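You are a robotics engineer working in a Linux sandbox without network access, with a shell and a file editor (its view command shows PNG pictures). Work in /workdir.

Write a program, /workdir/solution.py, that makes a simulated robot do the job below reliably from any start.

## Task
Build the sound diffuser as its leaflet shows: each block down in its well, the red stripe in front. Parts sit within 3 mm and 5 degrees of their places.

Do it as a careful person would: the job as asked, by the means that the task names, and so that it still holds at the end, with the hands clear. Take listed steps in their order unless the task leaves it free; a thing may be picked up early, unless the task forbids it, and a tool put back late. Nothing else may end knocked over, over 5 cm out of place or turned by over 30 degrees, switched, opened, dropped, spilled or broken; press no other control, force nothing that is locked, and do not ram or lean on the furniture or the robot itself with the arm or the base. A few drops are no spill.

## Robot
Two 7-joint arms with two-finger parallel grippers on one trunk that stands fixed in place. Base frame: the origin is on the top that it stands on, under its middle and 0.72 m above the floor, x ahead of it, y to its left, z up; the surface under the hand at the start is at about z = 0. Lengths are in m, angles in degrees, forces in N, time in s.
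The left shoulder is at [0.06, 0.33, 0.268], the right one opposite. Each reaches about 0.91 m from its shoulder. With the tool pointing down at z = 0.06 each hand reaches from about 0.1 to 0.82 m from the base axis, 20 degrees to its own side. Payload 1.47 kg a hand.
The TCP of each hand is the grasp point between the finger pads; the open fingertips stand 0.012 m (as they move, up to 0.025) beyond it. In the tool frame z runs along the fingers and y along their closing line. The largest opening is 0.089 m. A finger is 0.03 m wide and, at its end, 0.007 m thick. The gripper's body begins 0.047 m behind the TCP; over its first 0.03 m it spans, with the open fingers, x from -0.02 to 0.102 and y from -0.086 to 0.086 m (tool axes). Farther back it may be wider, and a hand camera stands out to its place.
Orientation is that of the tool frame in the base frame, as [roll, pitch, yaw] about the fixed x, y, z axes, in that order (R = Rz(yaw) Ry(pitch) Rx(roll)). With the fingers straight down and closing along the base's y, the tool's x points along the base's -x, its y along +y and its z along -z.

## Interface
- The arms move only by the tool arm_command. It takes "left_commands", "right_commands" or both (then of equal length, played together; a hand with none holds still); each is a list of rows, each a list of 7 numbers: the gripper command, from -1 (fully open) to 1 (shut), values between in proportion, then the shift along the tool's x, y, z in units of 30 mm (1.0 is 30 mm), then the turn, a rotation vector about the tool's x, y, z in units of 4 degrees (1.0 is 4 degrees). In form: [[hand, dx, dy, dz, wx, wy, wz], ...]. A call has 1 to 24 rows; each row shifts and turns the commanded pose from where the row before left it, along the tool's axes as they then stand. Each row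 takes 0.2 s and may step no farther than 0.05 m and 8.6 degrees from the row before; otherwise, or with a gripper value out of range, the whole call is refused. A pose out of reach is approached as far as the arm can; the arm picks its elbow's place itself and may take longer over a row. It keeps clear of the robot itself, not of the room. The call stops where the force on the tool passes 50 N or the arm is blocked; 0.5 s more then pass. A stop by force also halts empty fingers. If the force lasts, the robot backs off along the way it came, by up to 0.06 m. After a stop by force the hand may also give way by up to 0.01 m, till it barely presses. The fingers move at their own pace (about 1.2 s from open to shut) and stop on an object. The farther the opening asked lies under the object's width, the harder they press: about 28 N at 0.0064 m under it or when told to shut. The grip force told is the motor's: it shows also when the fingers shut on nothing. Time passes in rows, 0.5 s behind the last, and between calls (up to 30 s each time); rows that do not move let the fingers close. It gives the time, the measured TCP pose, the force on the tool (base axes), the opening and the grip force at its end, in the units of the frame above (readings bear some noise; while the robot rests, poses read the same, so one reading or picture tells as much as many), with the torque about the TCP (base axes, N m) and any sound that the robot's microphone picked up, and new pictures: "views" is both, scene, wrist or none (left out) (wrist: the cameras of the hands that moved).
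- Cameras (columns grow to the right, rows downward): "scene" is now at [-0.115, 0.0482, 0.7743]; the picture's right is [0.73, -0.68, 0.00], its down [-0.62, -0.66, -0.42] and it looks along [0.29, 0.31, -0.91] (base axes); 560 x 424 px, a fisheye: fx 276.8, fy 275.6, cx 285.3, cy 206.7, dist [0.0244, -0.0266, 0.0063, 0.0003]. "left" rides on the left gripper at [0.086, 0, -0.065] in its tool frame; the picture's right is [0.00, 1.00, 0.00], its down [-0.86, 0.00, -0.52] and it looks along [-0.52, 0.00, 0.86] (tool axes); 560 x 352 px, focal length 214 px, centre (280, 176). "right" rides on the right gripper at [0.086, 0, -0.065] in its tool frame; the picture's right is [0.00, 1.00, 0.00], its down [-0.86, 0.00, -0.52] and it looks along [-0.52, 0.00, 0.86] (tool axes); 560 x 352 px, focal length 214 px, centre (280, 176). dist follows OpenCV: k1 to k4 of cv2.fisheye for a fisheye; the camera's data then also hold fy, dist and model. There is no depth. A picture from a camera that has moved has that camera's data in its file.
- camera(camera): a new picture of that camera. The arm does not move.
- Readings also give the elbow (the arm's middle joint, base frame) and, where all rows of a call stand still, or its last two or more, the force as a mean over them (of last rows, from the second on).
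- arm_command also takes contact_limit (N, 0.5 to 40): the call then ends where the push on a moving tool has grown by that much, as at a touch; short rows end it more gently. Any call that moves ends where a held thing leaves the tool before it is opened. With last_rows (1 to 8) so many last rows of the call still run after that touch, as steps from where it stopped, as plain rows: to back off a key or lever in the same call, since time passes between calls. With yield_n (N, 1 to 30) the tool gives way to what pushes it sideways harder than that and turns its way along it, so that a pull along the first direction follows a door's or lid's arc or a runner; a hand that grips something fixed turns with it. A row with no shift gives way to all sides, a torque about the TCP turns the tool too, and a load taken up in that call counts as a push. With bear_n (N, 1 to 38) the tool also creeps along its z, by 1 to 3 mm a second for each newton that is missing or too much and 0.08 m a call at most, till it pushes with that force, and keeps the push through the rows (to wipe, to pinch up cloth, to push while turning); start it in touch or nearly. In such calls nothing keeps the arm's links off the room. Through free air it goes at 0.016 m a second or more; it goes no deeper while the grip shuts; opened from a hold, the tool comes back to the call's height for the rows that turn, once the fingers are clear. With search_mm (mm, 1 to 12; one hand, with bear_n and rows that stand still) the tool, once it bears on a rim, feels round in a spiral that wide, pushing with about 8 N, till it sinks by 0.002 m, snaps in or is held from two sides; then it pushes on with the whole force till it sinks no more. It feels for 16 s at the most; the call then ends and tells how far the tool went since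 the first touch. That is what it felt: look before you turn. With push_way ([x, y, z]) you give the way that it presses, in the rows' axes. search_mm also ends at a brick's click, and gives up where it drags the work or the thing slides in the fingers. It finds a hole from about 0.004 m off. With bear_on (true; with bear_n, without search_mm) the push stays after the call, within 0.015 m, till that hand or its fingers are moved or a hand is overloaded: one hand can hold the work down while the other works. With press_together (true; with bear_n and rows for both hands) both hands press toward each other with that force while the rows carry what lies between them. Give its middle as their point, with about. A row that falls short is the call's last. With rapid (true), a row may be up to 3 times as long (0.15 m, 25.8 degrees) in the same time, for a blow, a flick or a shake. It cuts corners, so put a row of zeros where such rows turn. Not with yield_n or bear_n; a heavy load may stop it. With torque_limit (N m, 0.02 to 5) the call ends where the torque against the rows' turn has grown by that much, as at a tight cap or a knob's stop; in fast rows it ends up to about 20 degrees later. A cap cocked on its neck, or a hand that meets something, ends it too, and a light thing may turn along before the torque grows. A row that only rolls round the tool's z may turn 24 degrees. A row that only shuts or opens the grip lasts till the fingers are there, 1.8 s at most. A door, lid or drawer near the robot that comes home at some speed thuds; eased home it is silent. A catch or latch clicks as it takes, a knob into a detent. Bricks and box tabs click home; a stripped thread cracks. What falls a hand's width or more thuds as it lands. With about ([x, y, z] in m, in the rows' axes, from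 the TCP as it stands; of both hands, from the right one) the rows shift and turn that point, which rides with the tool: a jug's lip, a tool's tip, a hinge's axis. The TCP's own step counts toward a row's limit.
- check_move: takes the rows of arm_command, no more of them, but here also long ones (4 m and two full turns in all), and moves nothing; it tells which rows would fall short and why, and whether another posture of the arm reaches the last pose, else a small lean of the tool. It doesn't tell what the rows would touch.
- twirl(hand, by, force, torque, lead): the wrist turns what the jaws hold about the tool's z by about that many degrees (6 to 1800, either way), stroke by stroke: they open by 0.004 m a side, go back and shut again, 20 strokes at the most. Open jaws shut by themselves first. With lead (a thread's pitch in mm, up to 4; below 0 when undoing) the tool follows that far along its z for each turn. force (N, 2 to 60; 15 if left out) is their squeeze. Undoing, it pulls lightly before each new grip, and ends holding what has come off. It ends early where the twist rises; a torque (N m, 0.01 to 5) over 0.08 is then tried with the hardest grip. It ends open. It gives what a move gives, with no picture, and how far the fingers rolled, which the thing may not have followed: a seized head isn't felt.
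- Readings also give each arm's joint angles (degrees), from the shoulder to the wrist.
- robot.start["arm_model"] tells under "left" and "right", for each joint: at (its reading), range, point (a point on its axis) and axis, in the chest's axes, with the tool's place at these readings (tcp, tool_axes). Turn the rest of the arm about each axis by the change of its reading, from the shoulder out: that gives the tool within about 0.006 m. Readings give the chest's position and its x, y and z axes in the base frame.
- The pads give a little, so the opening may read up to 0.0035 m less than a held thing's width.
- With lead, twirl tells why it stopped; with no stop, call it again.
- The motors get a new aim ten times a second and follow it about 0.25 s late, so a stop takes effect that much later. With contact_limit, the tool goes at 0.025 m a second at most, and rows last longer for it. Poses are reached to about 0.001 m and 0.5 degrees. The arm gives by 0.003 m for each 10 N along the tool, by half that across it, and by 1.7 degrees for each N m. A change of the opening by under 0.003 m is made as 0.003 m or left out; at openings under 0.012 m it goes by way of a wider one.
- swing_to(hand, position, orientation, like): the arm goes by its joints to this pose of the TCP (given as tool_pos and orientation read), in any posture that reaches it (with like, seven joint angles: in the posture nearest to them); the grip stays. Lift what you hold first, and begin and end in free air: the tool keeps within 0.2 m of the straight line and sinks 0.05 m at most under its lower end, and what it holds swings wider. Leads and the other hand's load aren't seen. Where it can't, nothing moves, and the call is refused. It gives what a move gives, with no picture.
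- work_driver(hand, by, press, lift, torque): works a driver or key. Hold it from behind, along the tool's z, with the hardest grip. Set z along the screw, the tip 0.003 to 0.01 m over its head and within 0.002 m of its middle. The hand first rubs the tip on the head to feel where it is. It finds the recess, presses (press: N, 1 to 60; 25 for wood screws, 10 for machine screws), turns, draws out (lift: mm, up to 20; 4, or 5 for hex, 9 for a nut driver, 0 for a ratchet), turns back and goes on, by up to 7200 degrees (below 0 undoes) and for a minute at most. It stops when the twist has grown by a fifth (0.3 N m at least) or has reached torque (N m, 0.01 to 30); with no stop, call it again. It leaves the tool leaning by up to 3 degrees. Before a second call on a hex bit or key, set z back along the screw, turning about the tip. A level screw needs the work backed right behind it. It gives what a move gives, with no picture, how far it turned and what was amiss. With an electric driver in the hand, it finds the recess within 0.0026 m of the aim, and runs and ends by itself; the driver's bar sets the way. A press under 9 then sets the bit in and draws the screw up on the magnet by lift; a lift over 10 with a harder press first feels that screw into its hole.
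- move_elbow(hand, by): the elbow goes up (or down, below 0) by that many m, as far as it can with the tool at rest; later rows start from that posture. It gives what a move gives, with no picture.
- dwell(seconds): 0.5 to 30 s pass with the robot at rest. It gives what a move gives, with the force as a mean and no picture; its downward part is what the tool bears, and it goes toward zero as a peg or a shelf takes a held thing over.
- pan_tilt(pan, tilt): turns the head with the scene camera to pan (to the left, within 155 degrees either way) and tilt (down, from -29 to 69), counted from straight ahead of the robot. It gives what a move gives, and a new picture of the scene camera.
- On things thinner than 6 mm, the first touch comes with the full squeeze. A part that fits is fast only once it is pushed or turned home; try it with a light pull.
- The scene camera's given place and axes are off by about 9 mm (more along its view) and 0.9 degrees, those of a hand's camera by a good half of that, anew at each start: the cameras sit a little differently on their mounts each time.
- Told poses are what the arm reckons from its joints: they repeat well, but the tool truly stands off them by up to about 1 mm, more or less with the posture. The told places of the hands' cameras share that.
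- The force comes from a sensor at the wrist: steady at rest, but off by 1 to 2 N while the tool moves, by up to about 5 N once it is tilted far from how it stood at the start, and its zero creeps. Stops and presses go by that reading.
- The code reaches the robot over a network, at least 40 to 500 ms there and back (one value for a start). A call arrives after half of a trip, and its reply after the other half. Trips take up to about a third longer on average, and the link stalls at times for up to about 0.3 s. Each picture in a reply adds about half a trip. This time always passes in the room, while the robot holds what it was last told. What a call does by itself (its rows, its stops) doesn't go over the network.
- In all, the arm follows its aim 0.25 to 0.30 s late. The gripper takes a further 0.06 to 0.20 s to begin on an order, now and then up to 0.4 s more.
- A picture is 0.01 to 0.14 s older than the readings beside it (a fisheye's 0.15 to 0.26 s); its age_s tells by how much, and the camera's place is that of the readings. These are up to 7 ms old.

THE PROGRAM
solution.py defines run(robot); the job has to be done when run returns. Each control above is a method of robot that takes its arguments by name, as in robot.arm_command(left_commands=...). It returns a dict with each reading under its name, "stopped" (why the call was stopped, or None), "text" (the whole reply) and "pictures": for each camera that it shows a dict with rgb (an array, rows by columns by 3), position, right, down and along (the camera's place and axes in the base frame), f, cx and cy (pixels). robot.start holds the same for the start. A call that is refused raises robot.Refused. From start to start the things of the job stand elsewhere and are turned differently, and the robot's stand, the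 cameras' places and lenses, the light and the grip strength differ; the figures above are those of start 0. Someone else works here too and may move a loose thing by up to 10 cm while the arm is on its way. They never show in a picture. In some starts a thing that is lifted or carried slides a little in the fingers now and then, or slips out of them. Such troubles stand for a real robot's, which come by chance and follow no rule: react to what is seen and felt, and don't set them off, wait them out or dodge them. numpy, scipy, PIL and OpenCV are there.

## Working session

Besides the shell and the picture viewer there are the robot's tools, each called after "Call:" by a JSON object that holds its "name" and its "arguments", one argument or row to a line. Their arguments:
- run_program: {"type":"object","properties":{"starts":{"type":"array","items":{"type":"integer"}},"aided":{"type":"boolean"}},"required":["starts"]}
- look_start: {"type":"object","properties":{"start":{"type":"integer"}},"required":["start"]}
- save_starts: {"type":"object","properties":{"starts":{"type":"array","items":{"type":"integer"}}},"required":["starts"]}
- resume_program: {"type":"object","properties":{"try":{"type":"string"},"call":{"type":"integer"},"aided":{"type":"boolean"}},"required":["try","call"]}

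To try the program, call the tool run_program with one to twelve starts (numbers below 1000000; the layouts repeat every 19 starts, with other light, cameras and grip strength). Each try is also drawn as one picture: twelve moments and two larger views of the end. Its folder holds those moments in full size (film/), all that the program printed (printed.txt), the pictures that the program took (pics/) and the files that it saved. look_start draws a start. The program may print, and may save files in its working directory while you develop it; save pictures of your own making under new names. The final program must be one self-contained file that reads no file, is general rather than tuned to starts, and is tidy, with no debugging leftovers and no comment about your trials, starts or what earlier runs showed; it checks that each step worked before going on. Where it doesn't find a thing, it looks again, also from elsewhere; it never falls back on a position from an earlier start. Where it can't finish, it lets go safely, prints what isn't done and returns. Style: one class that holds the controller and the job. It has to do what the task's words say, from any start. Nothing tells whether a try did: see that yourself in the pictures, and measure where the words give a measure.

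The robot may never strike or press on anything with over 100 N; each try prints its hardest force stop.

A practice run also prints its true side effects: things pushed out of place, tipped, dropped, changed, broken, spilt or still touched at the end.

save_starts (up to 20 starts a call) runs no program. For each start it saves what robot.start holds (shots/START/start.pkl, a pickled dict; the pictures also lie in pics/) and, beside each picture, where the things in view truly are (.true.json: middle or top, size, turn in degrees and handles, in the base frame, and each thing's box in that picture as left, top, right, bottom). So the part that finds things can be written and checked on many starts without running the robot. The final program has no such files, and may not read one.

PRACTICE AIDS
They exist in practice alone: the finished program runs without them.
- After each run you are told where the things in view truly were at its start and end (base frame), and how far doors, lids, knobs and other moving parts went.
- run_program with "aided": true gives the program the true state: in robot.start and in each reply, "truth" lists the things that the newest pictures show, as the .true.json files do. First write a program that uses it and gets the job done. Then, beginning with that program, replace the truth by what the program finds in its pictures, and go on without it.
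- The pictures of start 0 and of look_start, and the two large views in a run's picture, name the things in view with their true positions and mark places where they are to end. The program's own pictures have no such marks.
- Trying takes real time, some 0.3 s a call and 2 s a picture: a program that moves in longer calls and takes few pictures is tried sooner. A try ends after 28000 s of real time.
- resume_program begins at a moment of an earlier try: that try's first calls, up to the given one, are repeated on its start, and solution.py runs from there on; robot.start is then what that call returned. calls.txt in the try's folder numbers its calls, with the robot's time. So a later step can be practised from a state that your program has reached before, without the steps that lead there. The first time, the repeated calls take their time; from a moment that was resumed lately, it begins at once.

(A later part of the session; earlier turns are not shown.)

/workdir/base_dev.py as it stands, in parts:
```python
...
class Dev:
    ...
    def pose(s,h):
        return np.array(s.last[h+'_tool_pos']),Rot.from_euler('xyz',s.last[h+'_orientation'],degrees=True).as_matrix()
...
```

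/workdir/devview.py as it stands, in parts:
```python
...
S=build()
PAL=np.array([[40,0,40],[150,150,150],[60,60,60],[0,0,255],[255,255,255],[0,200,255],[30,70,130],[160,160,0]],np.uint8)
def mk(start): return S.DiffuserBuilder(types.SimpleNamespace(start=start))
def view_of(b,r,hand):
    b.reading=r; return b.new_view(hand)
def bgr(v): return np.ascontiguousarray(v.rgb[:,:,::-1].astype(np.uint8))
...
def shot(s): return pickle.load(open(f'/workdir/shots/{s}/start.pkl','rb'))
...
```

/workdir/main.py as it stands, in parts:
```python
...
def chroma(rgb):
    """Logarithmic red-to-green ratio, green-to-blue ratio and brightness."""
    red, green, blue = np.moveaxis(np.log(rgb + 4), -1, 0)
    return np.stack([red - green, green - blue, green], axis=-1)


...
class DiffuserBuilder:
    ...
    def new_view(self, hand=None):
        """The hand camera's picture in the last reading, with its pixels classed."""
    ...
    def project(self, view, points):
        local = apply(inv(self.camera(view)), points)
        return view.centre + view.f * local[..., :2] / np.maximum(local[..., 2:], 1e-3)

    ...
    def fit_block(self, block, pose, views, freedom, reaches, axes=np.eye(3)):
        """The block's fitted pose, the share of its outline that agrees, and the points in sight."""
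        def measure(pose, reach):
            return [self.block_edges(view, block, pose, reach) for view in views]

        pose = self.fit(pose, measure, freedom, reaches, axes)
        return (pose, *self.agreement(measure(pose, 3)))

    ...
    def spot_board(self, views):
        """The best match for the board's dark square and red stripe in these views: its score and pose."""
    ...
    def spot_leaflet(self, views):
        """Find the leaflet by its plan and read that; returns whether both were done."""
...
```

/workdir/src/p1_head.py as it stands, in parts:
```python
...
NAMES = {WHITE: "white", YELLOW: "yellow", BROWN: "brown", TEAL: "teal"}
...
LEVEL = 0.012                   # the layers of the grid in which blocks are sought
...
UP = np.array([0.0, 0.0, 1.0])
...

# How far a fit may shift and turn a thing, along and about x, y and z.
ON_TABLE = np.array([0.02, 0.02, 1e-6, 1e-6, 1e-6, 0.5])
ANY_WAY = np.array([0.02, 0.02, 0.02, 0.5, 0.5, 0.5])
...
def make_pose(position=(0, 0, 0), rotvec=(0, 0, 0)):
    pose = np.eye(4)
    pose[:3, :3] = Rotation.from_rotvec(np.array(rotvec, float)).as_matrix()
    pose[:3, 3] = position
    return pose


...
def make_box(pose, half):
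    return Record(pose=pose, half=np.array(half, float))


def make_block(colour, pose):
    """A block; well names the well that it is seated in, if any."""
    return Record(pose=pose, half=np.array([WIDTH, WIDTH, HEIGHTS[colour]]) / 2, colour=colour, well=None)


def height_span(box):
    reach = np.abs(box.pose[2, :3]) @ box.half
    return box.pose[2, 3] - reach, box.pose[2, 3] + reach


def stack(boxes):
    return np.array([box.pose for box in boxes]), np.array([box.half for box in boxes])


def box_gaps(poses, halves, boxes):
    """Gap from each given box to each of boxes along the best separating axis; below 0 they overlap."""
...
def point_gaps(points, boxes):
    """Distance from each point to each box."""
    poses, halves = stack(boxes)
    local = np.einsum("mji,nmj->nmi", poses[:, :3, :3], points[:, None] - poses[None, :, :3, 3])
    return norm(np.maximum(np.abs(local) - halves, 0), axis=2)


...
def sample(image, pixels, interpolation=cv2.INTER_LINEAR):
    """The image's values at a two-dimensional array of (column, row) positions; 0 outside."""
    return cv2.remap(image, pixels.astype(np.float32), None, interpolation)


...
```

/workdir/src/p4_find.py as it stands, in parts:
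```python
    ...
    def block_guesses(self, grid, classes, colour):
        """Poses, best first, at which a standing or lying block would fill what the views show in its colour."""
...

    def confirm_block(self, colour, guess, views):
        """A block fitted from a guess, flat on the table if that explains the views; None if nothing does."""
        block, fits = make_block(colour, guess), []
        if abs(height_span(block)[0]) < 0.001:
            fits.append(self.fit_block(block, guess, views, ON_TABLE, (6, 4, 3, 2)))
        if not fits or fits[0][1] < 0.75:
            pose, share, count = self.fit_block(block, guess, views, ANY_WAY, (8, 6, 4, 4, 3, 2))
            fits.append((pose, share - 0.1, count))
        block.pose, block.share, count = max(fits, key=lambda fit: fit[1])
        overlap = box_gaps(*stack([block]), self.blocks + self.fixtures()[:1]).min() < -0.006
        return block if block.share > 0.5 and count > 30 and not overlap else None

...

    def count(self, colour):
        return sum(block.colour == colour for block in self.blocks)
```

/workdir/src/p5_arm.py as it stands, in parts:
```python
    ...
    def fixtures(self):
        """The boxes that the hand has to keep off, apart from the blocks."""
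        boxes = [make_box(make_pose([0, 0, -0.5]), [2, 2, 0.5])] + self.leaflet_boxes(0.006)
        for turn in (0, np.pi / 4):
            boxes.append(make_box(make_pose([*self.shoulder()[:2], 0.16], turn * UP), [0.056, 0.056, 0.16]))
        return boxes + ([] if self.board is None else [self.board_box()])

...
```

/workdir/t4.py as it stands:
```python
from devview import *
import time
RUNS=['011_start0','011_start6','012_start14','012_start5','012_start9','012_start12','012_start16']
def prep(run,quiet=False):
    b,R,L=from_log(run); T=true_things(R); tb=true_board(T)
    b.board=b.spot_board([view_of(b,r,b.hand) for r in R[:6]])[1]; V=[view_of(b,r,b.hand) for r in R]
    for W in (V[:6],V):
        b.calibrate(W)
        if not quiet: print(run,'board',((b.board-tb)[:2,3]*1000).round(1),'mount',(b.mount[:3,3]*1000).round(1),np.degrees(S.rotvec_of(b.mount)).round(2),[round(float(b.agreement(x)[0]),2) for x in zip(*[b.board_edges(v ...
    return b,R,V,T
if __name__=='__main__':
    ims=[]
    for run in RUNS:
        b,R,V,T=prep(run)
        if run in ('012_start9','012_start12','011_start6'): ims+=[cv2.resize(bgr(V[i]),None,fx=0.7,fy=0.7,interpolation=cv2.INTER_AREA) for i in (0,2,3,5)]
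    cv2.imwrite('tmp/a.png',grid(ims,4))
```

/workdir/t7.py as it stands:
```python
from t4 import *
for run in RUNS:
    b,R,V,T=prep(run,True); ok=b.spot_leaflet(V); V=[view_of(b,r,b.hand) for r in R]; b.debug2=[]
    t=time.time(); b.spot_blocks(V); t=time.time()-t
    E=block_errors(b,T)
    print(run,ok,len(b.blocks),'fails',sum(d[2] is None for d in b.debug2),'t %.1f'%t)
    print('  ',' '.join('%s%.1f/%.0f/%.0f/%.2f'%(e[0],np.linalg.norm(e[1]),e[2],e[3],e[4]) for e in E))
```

View /workdir/tmp/a.png

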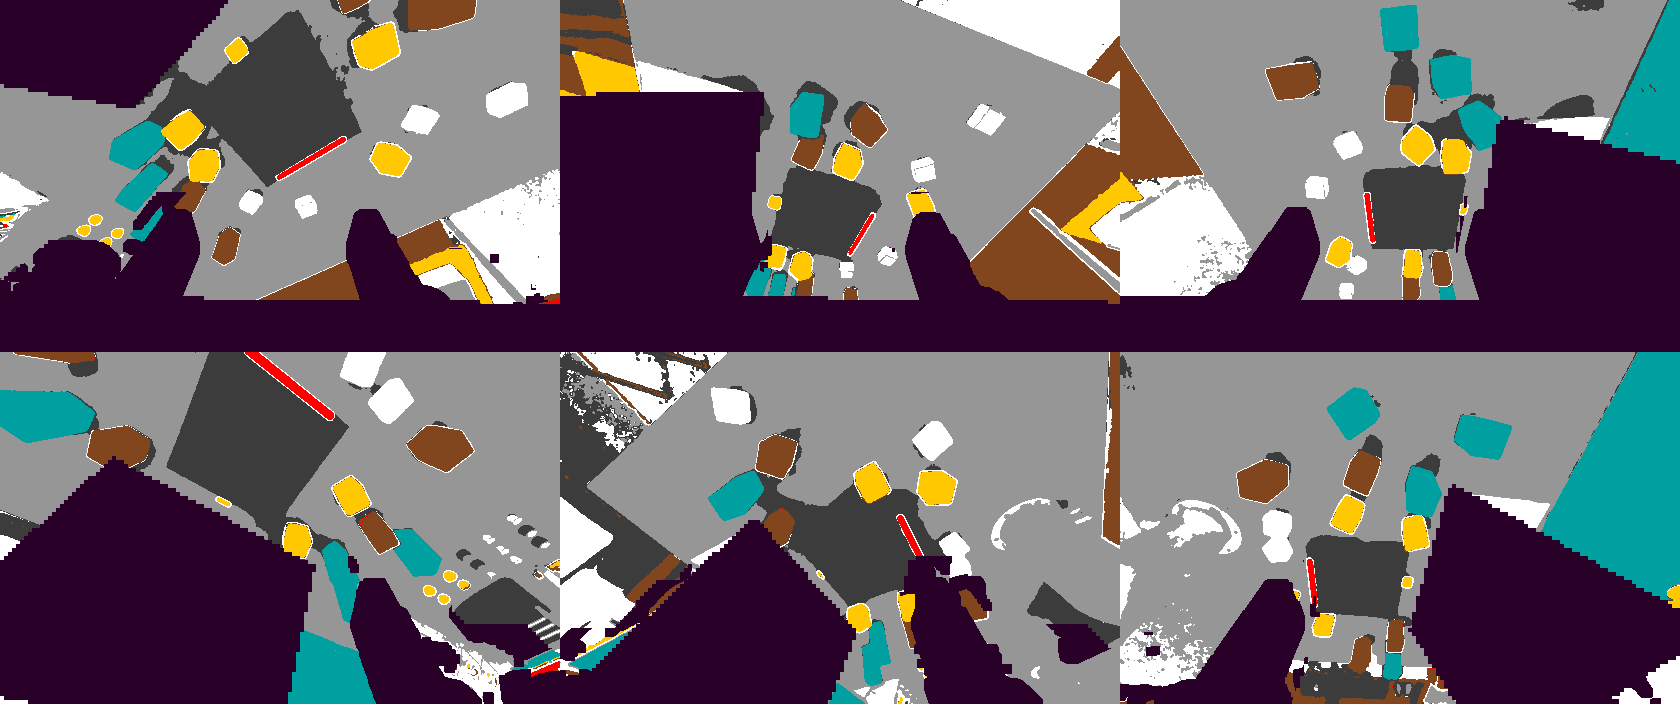

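```bash
cd /workdir; python3 - <<'EOF'
p='/workdir/src/p4_find.py'; s=open(p).read()
a=s.index("    def confirm_block"); e=s.index("    def count(")
s=s[:a]+'''    def best_block(self, colour, guesses, views):
        """The block, fitted from these guesses, whose outline agrees best; flat on the table is preferred."""
        standing = [guess for guess in guesses if guess[2, 2] > 0.9][:3]
        lying = [guess for guess in guesses if guess[2, 2] < 0.9][:4]
        tries = [(guess, ON_TABLE, 0.0) for guess in standing + lying if is_on_table(make_block(colour, guess))]
        tries += [(guess, ANY_WAY, 0.12) for guess in standing[:2] + lying[:3]]
        best = None
        for guess, freedom, penalty in tries:
            block = make_block(colour, guess)
            block.pose, share, count = self.fit_block(block, guess, views, freedom, (7, 5, 4, 3, 2))
            block.share = share - penalty - 0.05 * (guess[2, 2] < 0.9)
            fits_in = box_gaps(*stack([block]), self.blocks + [TABLE_TOP]).min() > -0.006
            if fits_in and count > 30 and block.share > (best.share if best else 0.45):
                best = block
            if best and best.share > 0.82:
                break
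        return best

    def spot_blocks(self, views):
        """Add the blocks that these views show to those that are known, up to four of a colour."""
        across = np.arange(-0.5, 0.5, 0.005)
        levels, x, y = np.meshgrid(np.arange(LEVEL / 2, 0.19, LEVEL), across, across, indexing="ij")
        grid = np.stack([x, y, levels], axis=-1) + self.board[:3, 3]
        classes = np.array([sample(view.classes, self.project(view, grid.reshape(-1, len(across), 3)), cv2.INTER_NEAREST)
                            for view in views]).reshape(len(views), *x.shape)
        found = []
        for colour in reversed(NAMES):
            guesses = self.block_guesses(grid, classes, colour) if self.count(colour) < 4 else []
            for _ in range(10):
                if self.blocks:
                    guesses = [guess for guess in guesses if point_gaps(guess[None, :3, 3], self.blocks).min() > 0.008]
                if not guesses or self.count(colour) == 4:
                    break
                near = [norm(guess[:2, 3] - guesses[0][:2, 3]) < 0.025 for guess in guesses]
                group = list(itertools.compress(guesses, near))
                guesses = list(itertools.compress(guesses, np.logical_not(near)))
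                block = self.best_block(colour, group, views)
                self.debug2.append((colour, group[0][:3,3].round(3), block and round(block.share,2)))
                if block:
                    self.blocks.append(block)
                    found.append((block, group))
        for block, group in found:          # once more, now that it is known what hides what
            self.forget(block)
            again = self.best_block(block.colour, [block.pose] + group, views)
            self.blocks += [again] if again and again.share > 0.55 else []

    def forget(self, block):
        self.blocks = [other for other in self.blocks if other is not block]

'''+s[e:]
open(p,'w').write(s)
p='/workdir/src/p1_head.py'; s=open(p).read()
s=s.replace('''def stack(boxes):''','''def is_on_table(block):
    """Whether the block rests on the table with one of its faces."""
    return abs(height_span(block)[0]) < 0.001 and np.abs(block.pose[2, :3]).max() > 0.9999


def stack(boxes):''')
s=s.replace('''# How far a fit may''','''TABLE_TOP = Record(pose=np.eye(4) - np.eye(4, k=1) * np.append(UP, 0)[:, None], half=np.array([2.0, 2.0, 1.0]))

# How far a fit may''').replace("\n\nTABLE_TOP","\nTABLE_TOP")
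s=s.replace("pose=np.eye(4) - np.eye(4, k=1) * np.append(UP, 0)[:, None], half=np.array([2.0, 2.0, 1.0])","pose=np.column_stack([np.eye(4, 3), [0, 0, -1, 1]]), half=np.array([2.0, 2.0, 1.0])")
open(p,'w').write(s)
p='/workdir/src/p5_arm.py'; s=open(p).read()
s=s.replace("boxes = [make_box(make_pose([0, 0, -0.5]), [2, 2, 0.5])] + ","boxes = [TABLE_TOP] + ")
open(p,'w').write(s)
EOF
python3 t7.py
```

```text
011_start0 True 16 fails 0 t 5.2
   t1.1/1/0/0.99 t83.4/5/0/0.99 t0.7/-1/0/0.94 t1.5/0/0/0.98 b1.3/1/0/0.98 b0.9/0/0/0.94 b1.4/1/0/0.94 b0.5/1/0/0.99 y1.6/0/0/1.00 y0.7/1/0/1.00 y0.9/-0/0/0.98 y1.2/1/0/1.00 w1.7/1/0/0.91 w1.7/1/0/0.93 w1.2/-1/0/0.95 w0.9/-1/0/0.92
011_start6 False 16 fails 0 t 6.5
   t1.0/-1/0/0.89 t1.5/-1/0/0.90 t0.9/-2/0/0.70 t1.4/-0/0/0.98 b1.3/1/0/0.87 b0.5/-2/0/0.88 b1.4/3/0/0.80 b0.9/-1/0/0.86 y1.2/0/0/0.98 y0.1/-0/0/0.96 y2.0/0/0/0.88 y1.6/-0/0/1.00 w1.4/1/0/0.89 w0.7/-1/0/0.85 w0.9/-0/0/0.83 w1.5/2/0/0.96
012_start14 True 16 fails 0 t 5.8
   t0.2/-0/0/0.87 t0.8/-1/0/1.00 t0.4/-1/0/0.99 t0.5/-1/0/0.95 b0.7/-1/0/0.99 b0.2/2/0/0.85 b0.8/-1/0/0.96 b0.6/-1/0/1.00 y0.8/0/0/1.00 y0.8/1/0/0.97 y1.0/1/0/0.98 y0.8/1/0/0.98 w0.3/0/0/0.96 w1.0/-1/0/0.93 w1.1/-2/0/0.94 w0.5/-0/0/0.95
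012_start5 True 14 fails 8 t 14.1
   t72.4/-18/0/0.98 t1.9/-1/0/0.95 t0.8/2/0/0.91 t0.9/-1/0/0.76 b1.2/5/0/0.89 b1.2/-3/0/0.80 b0.3/4/0/0.81 b0.8/2/0/0.89 y1.3/0/0/1.00 y1.2/1/0/0.98 y0.6/1/0/0.91 y0.8/-0/0/0.90 w1.5/-3/0/0.63 w1.8/2/0/0.59
012_start9 True 16 fails 0 t 4.8
   t1.5/-1/0/0.87 t0.8/-1/0/0.96 t0.3/1/0/0.98 t0.8/-2/0/0.96 b1.2/4/0/0.98 b1.2/1/0/0.93 b0.2/1/0/0.92 b0.6/0/0/0.85 y0.3/-0/0/0.97 y0.4/1/0/1.00 y1.2/-0/0/1.00 y0.4/-0/0/0.98 w1.0/1/0/0.86 w0.2/-1/0/0.95 w0.6/-0/0/0.90 w0.6/3/0/0.85
012_start12 False 16 fails 0 t 3.9
   t1.0/-1/0/0.99 t0.2/-0/0/0.96 t1.0/-3/0/0.86 t0.5/-0/0/1.00 b1.3/0/0/1.00 b0.6/2/0/0.95 b0.8/1/0/0.94 b0.5/-0/0/0.96 y0.4/-1/0/0.98 y0.5/0/0/0.99 y1.1/-1/0/1.00 y0.8/1/0/0.97 w0.9/0/0/0.90 w1.7/-1/0/0.90 w0.2/0/0/0.88 w0.9/0/0/0.86
012_start16 True 16 fails 0 t 5.5
   t0.7/1/0/0.97 t1.1/-2/0/0.99 t0.6/-1/0/0.86 t1.1/-0/0/0.99 b0.6/-0/0/1.00 b0.5/1/0/0.96 b0.8/-1/0/0.97 b0.8/2/0/0.97 y0.6/-1/0/0.98 y0.8/-1/0/0.99 y1.5/-0/0/0.99 y0.9/1/0/0.98 w1.0/-0/0/0.95 w1.3/-0/0/0.95 w0.4/1/0/0.94 w0.7/1/0/0.69
```

```bash
cd /workdir; cat > t8.py <<'EOF'
from t4 import *
import sys
ims=[]
for run in ['012_start5']:
    b,R,V,T=prep(run,True); ok=b.spot_leaflet(V); V=[view_of(b,r,b.hand) for r in R]; b.debug2=[]
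    W=[t for t in T if t['name'].startswith('white diffuser')]
    for i,j in [(0,0),(1,1),(2,2),(4,0),(6,1),(7,0)]:
        v=V[i]; t=W[j]; u=b.project(v,np.array(t['centre'])); g=np.stack(np.meshgrid(np.linspace(-40,40,240),np.linspace(-40,40,240)),-1)+u
        tint=S.chroma(cv2.GaussianBlur(v.rgb,(0,0),0.8)); ref=np.median(tint[v.classes==S.TABLE],0); w=((tint[...,0]+tint[...,1]-ref[0]-ref[1])*600+100).clip(0,255).astype(np.uint8)
        ims.append(np.vstack([S.sample(bgr(v),g),S.sample(PAL[v.classes],g,cv2.INTER_NEAREST),S.sample(np.dstack([w]*3),g)])); print(ref, np.exp(ref[2]))
cv2.imwrite('tmp/a.png',grid(ims,6))
EOF
python3 t8.py | sed 's/array//g; s/np.float64//g'
```

```text
[-0.0344 -0.052   5.0489] 155.84715
[-0.0342 -0.0528  5.0594] 157.49983
[-0.0362 -0.0535  5.0831] 161.28058
[-0.035  -0.0525  5.0846] 161.52002
[-0.0351 -0.0544  5.082 ] 161.10173
[-0.0349 -0.0535  5.0602] 157.61583
```

View /workdir/tmp/a.png

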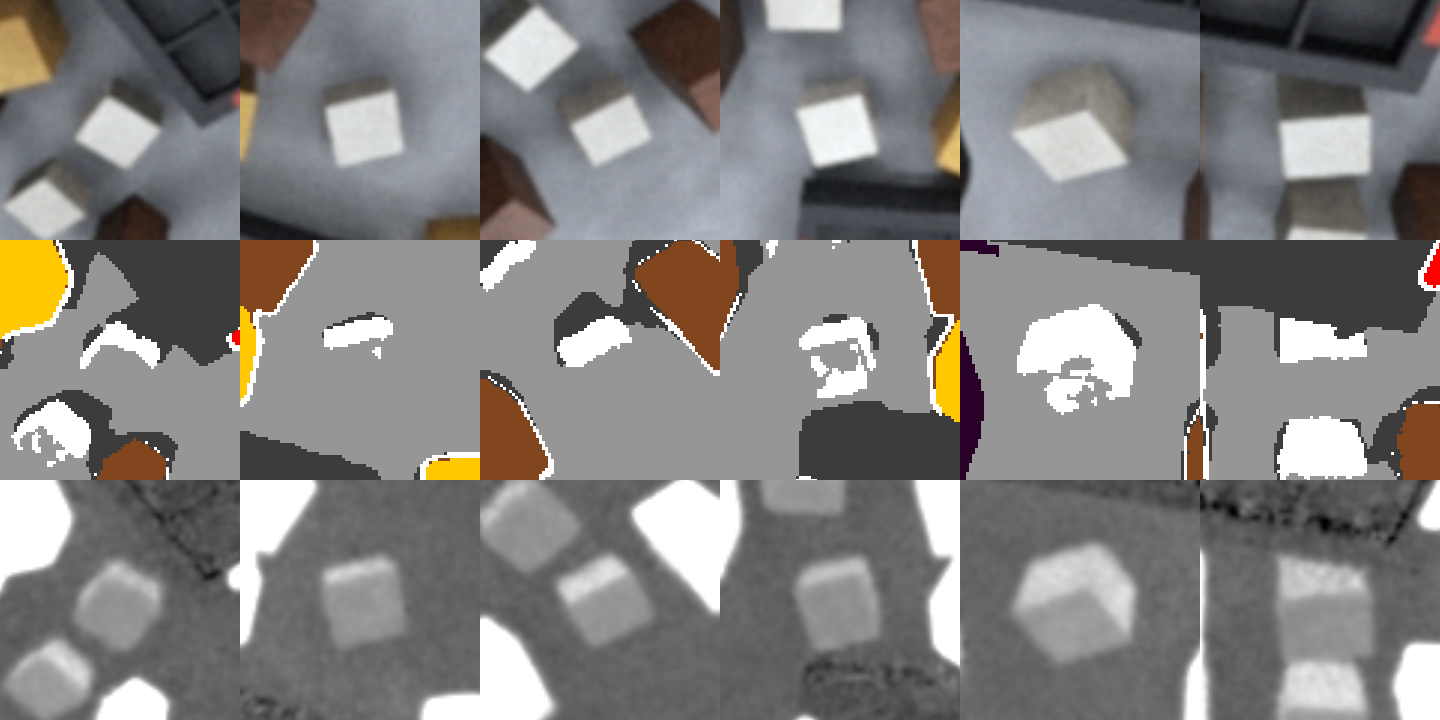

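```bash
cd /workdir; sed -i 's/(light > 0.42) | ((warm + sunny > 0.095) \& (light > -1.0)),/(light > 0.42) | ((warm + sunny + 0.18 * np.maximum(light, 0) > 0.09) \& (light > -1.0)),/' src/p1_head.py; python3 t7.py | sed 's/t[0-9].* w\([0-9.]*\/[-0-9]*\/[0-9]*\/[0-9.]*\) w\(.*\) w\(.*\) w\(.*\)/\1 \2 \3 \4/' ; cat > t9.py <<'EOF'
from devview import *
import devlib
ims=[]
for s in range(19):
    h='right' if s in (6,7,12,16) else 'left'
    b=mk(shot(s)); b.hand=h; b.board=b.spot_board([b.new_view()])[1]; v=b.new_view(); ims.append(cv2.resize(PAL[v.classes][:290],None,fx=0.55,fy=0.55,interpolation=cv2.INTER_AREA))
cv2.imwrite('tmp/a.png',grid(ims,5))
EOF
python3 t9.py
```

```text
011_start0 True 16 fails 0 t 4.4
   1.7/1/0/0.94 1.2/-1/0/0.96 1.8/0/0/0.96 0.9/-1/0/0.93
011_start6 False 16 fails 0 t 5.5
   1.4/1/0/0.91 1.0/-0/0/0.84 1.5/2/0/0.98 0.8/-0/0/0.87
012_start14 True 16 fails 0 t 4.9
   0.3/0/0/0.96 1.1/-2/0/0.94 1.0/-1/0/0.96 0.5/0/0/0.95
012_start5 True 16 fails 0 t 6.3
   1.9/2/0/0.95 1.5/-1/0/0.98 1.4/-0/0/0.90 1.2/-0/0/0.86
012_start9 True 16 fails 0 t 4.0
   0.2/-1/0/0.97 1.1/1/0/0.85 0.6/-0/0/0.93 0.6/2/0/0.87
012_start12 False 16 fails 0 t 3.6
   0.9/0/0/0.92 1.7/-1/0/0.90 0.2/0/0/0.89 0.9/0/0/0.86
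012_start16 True 16 fails 0 t 4.9
   1.0/-0/0/0.95 1.3/-0/0/0.95 0.4/1/0/0.94 0.6/1/0/0.68
```

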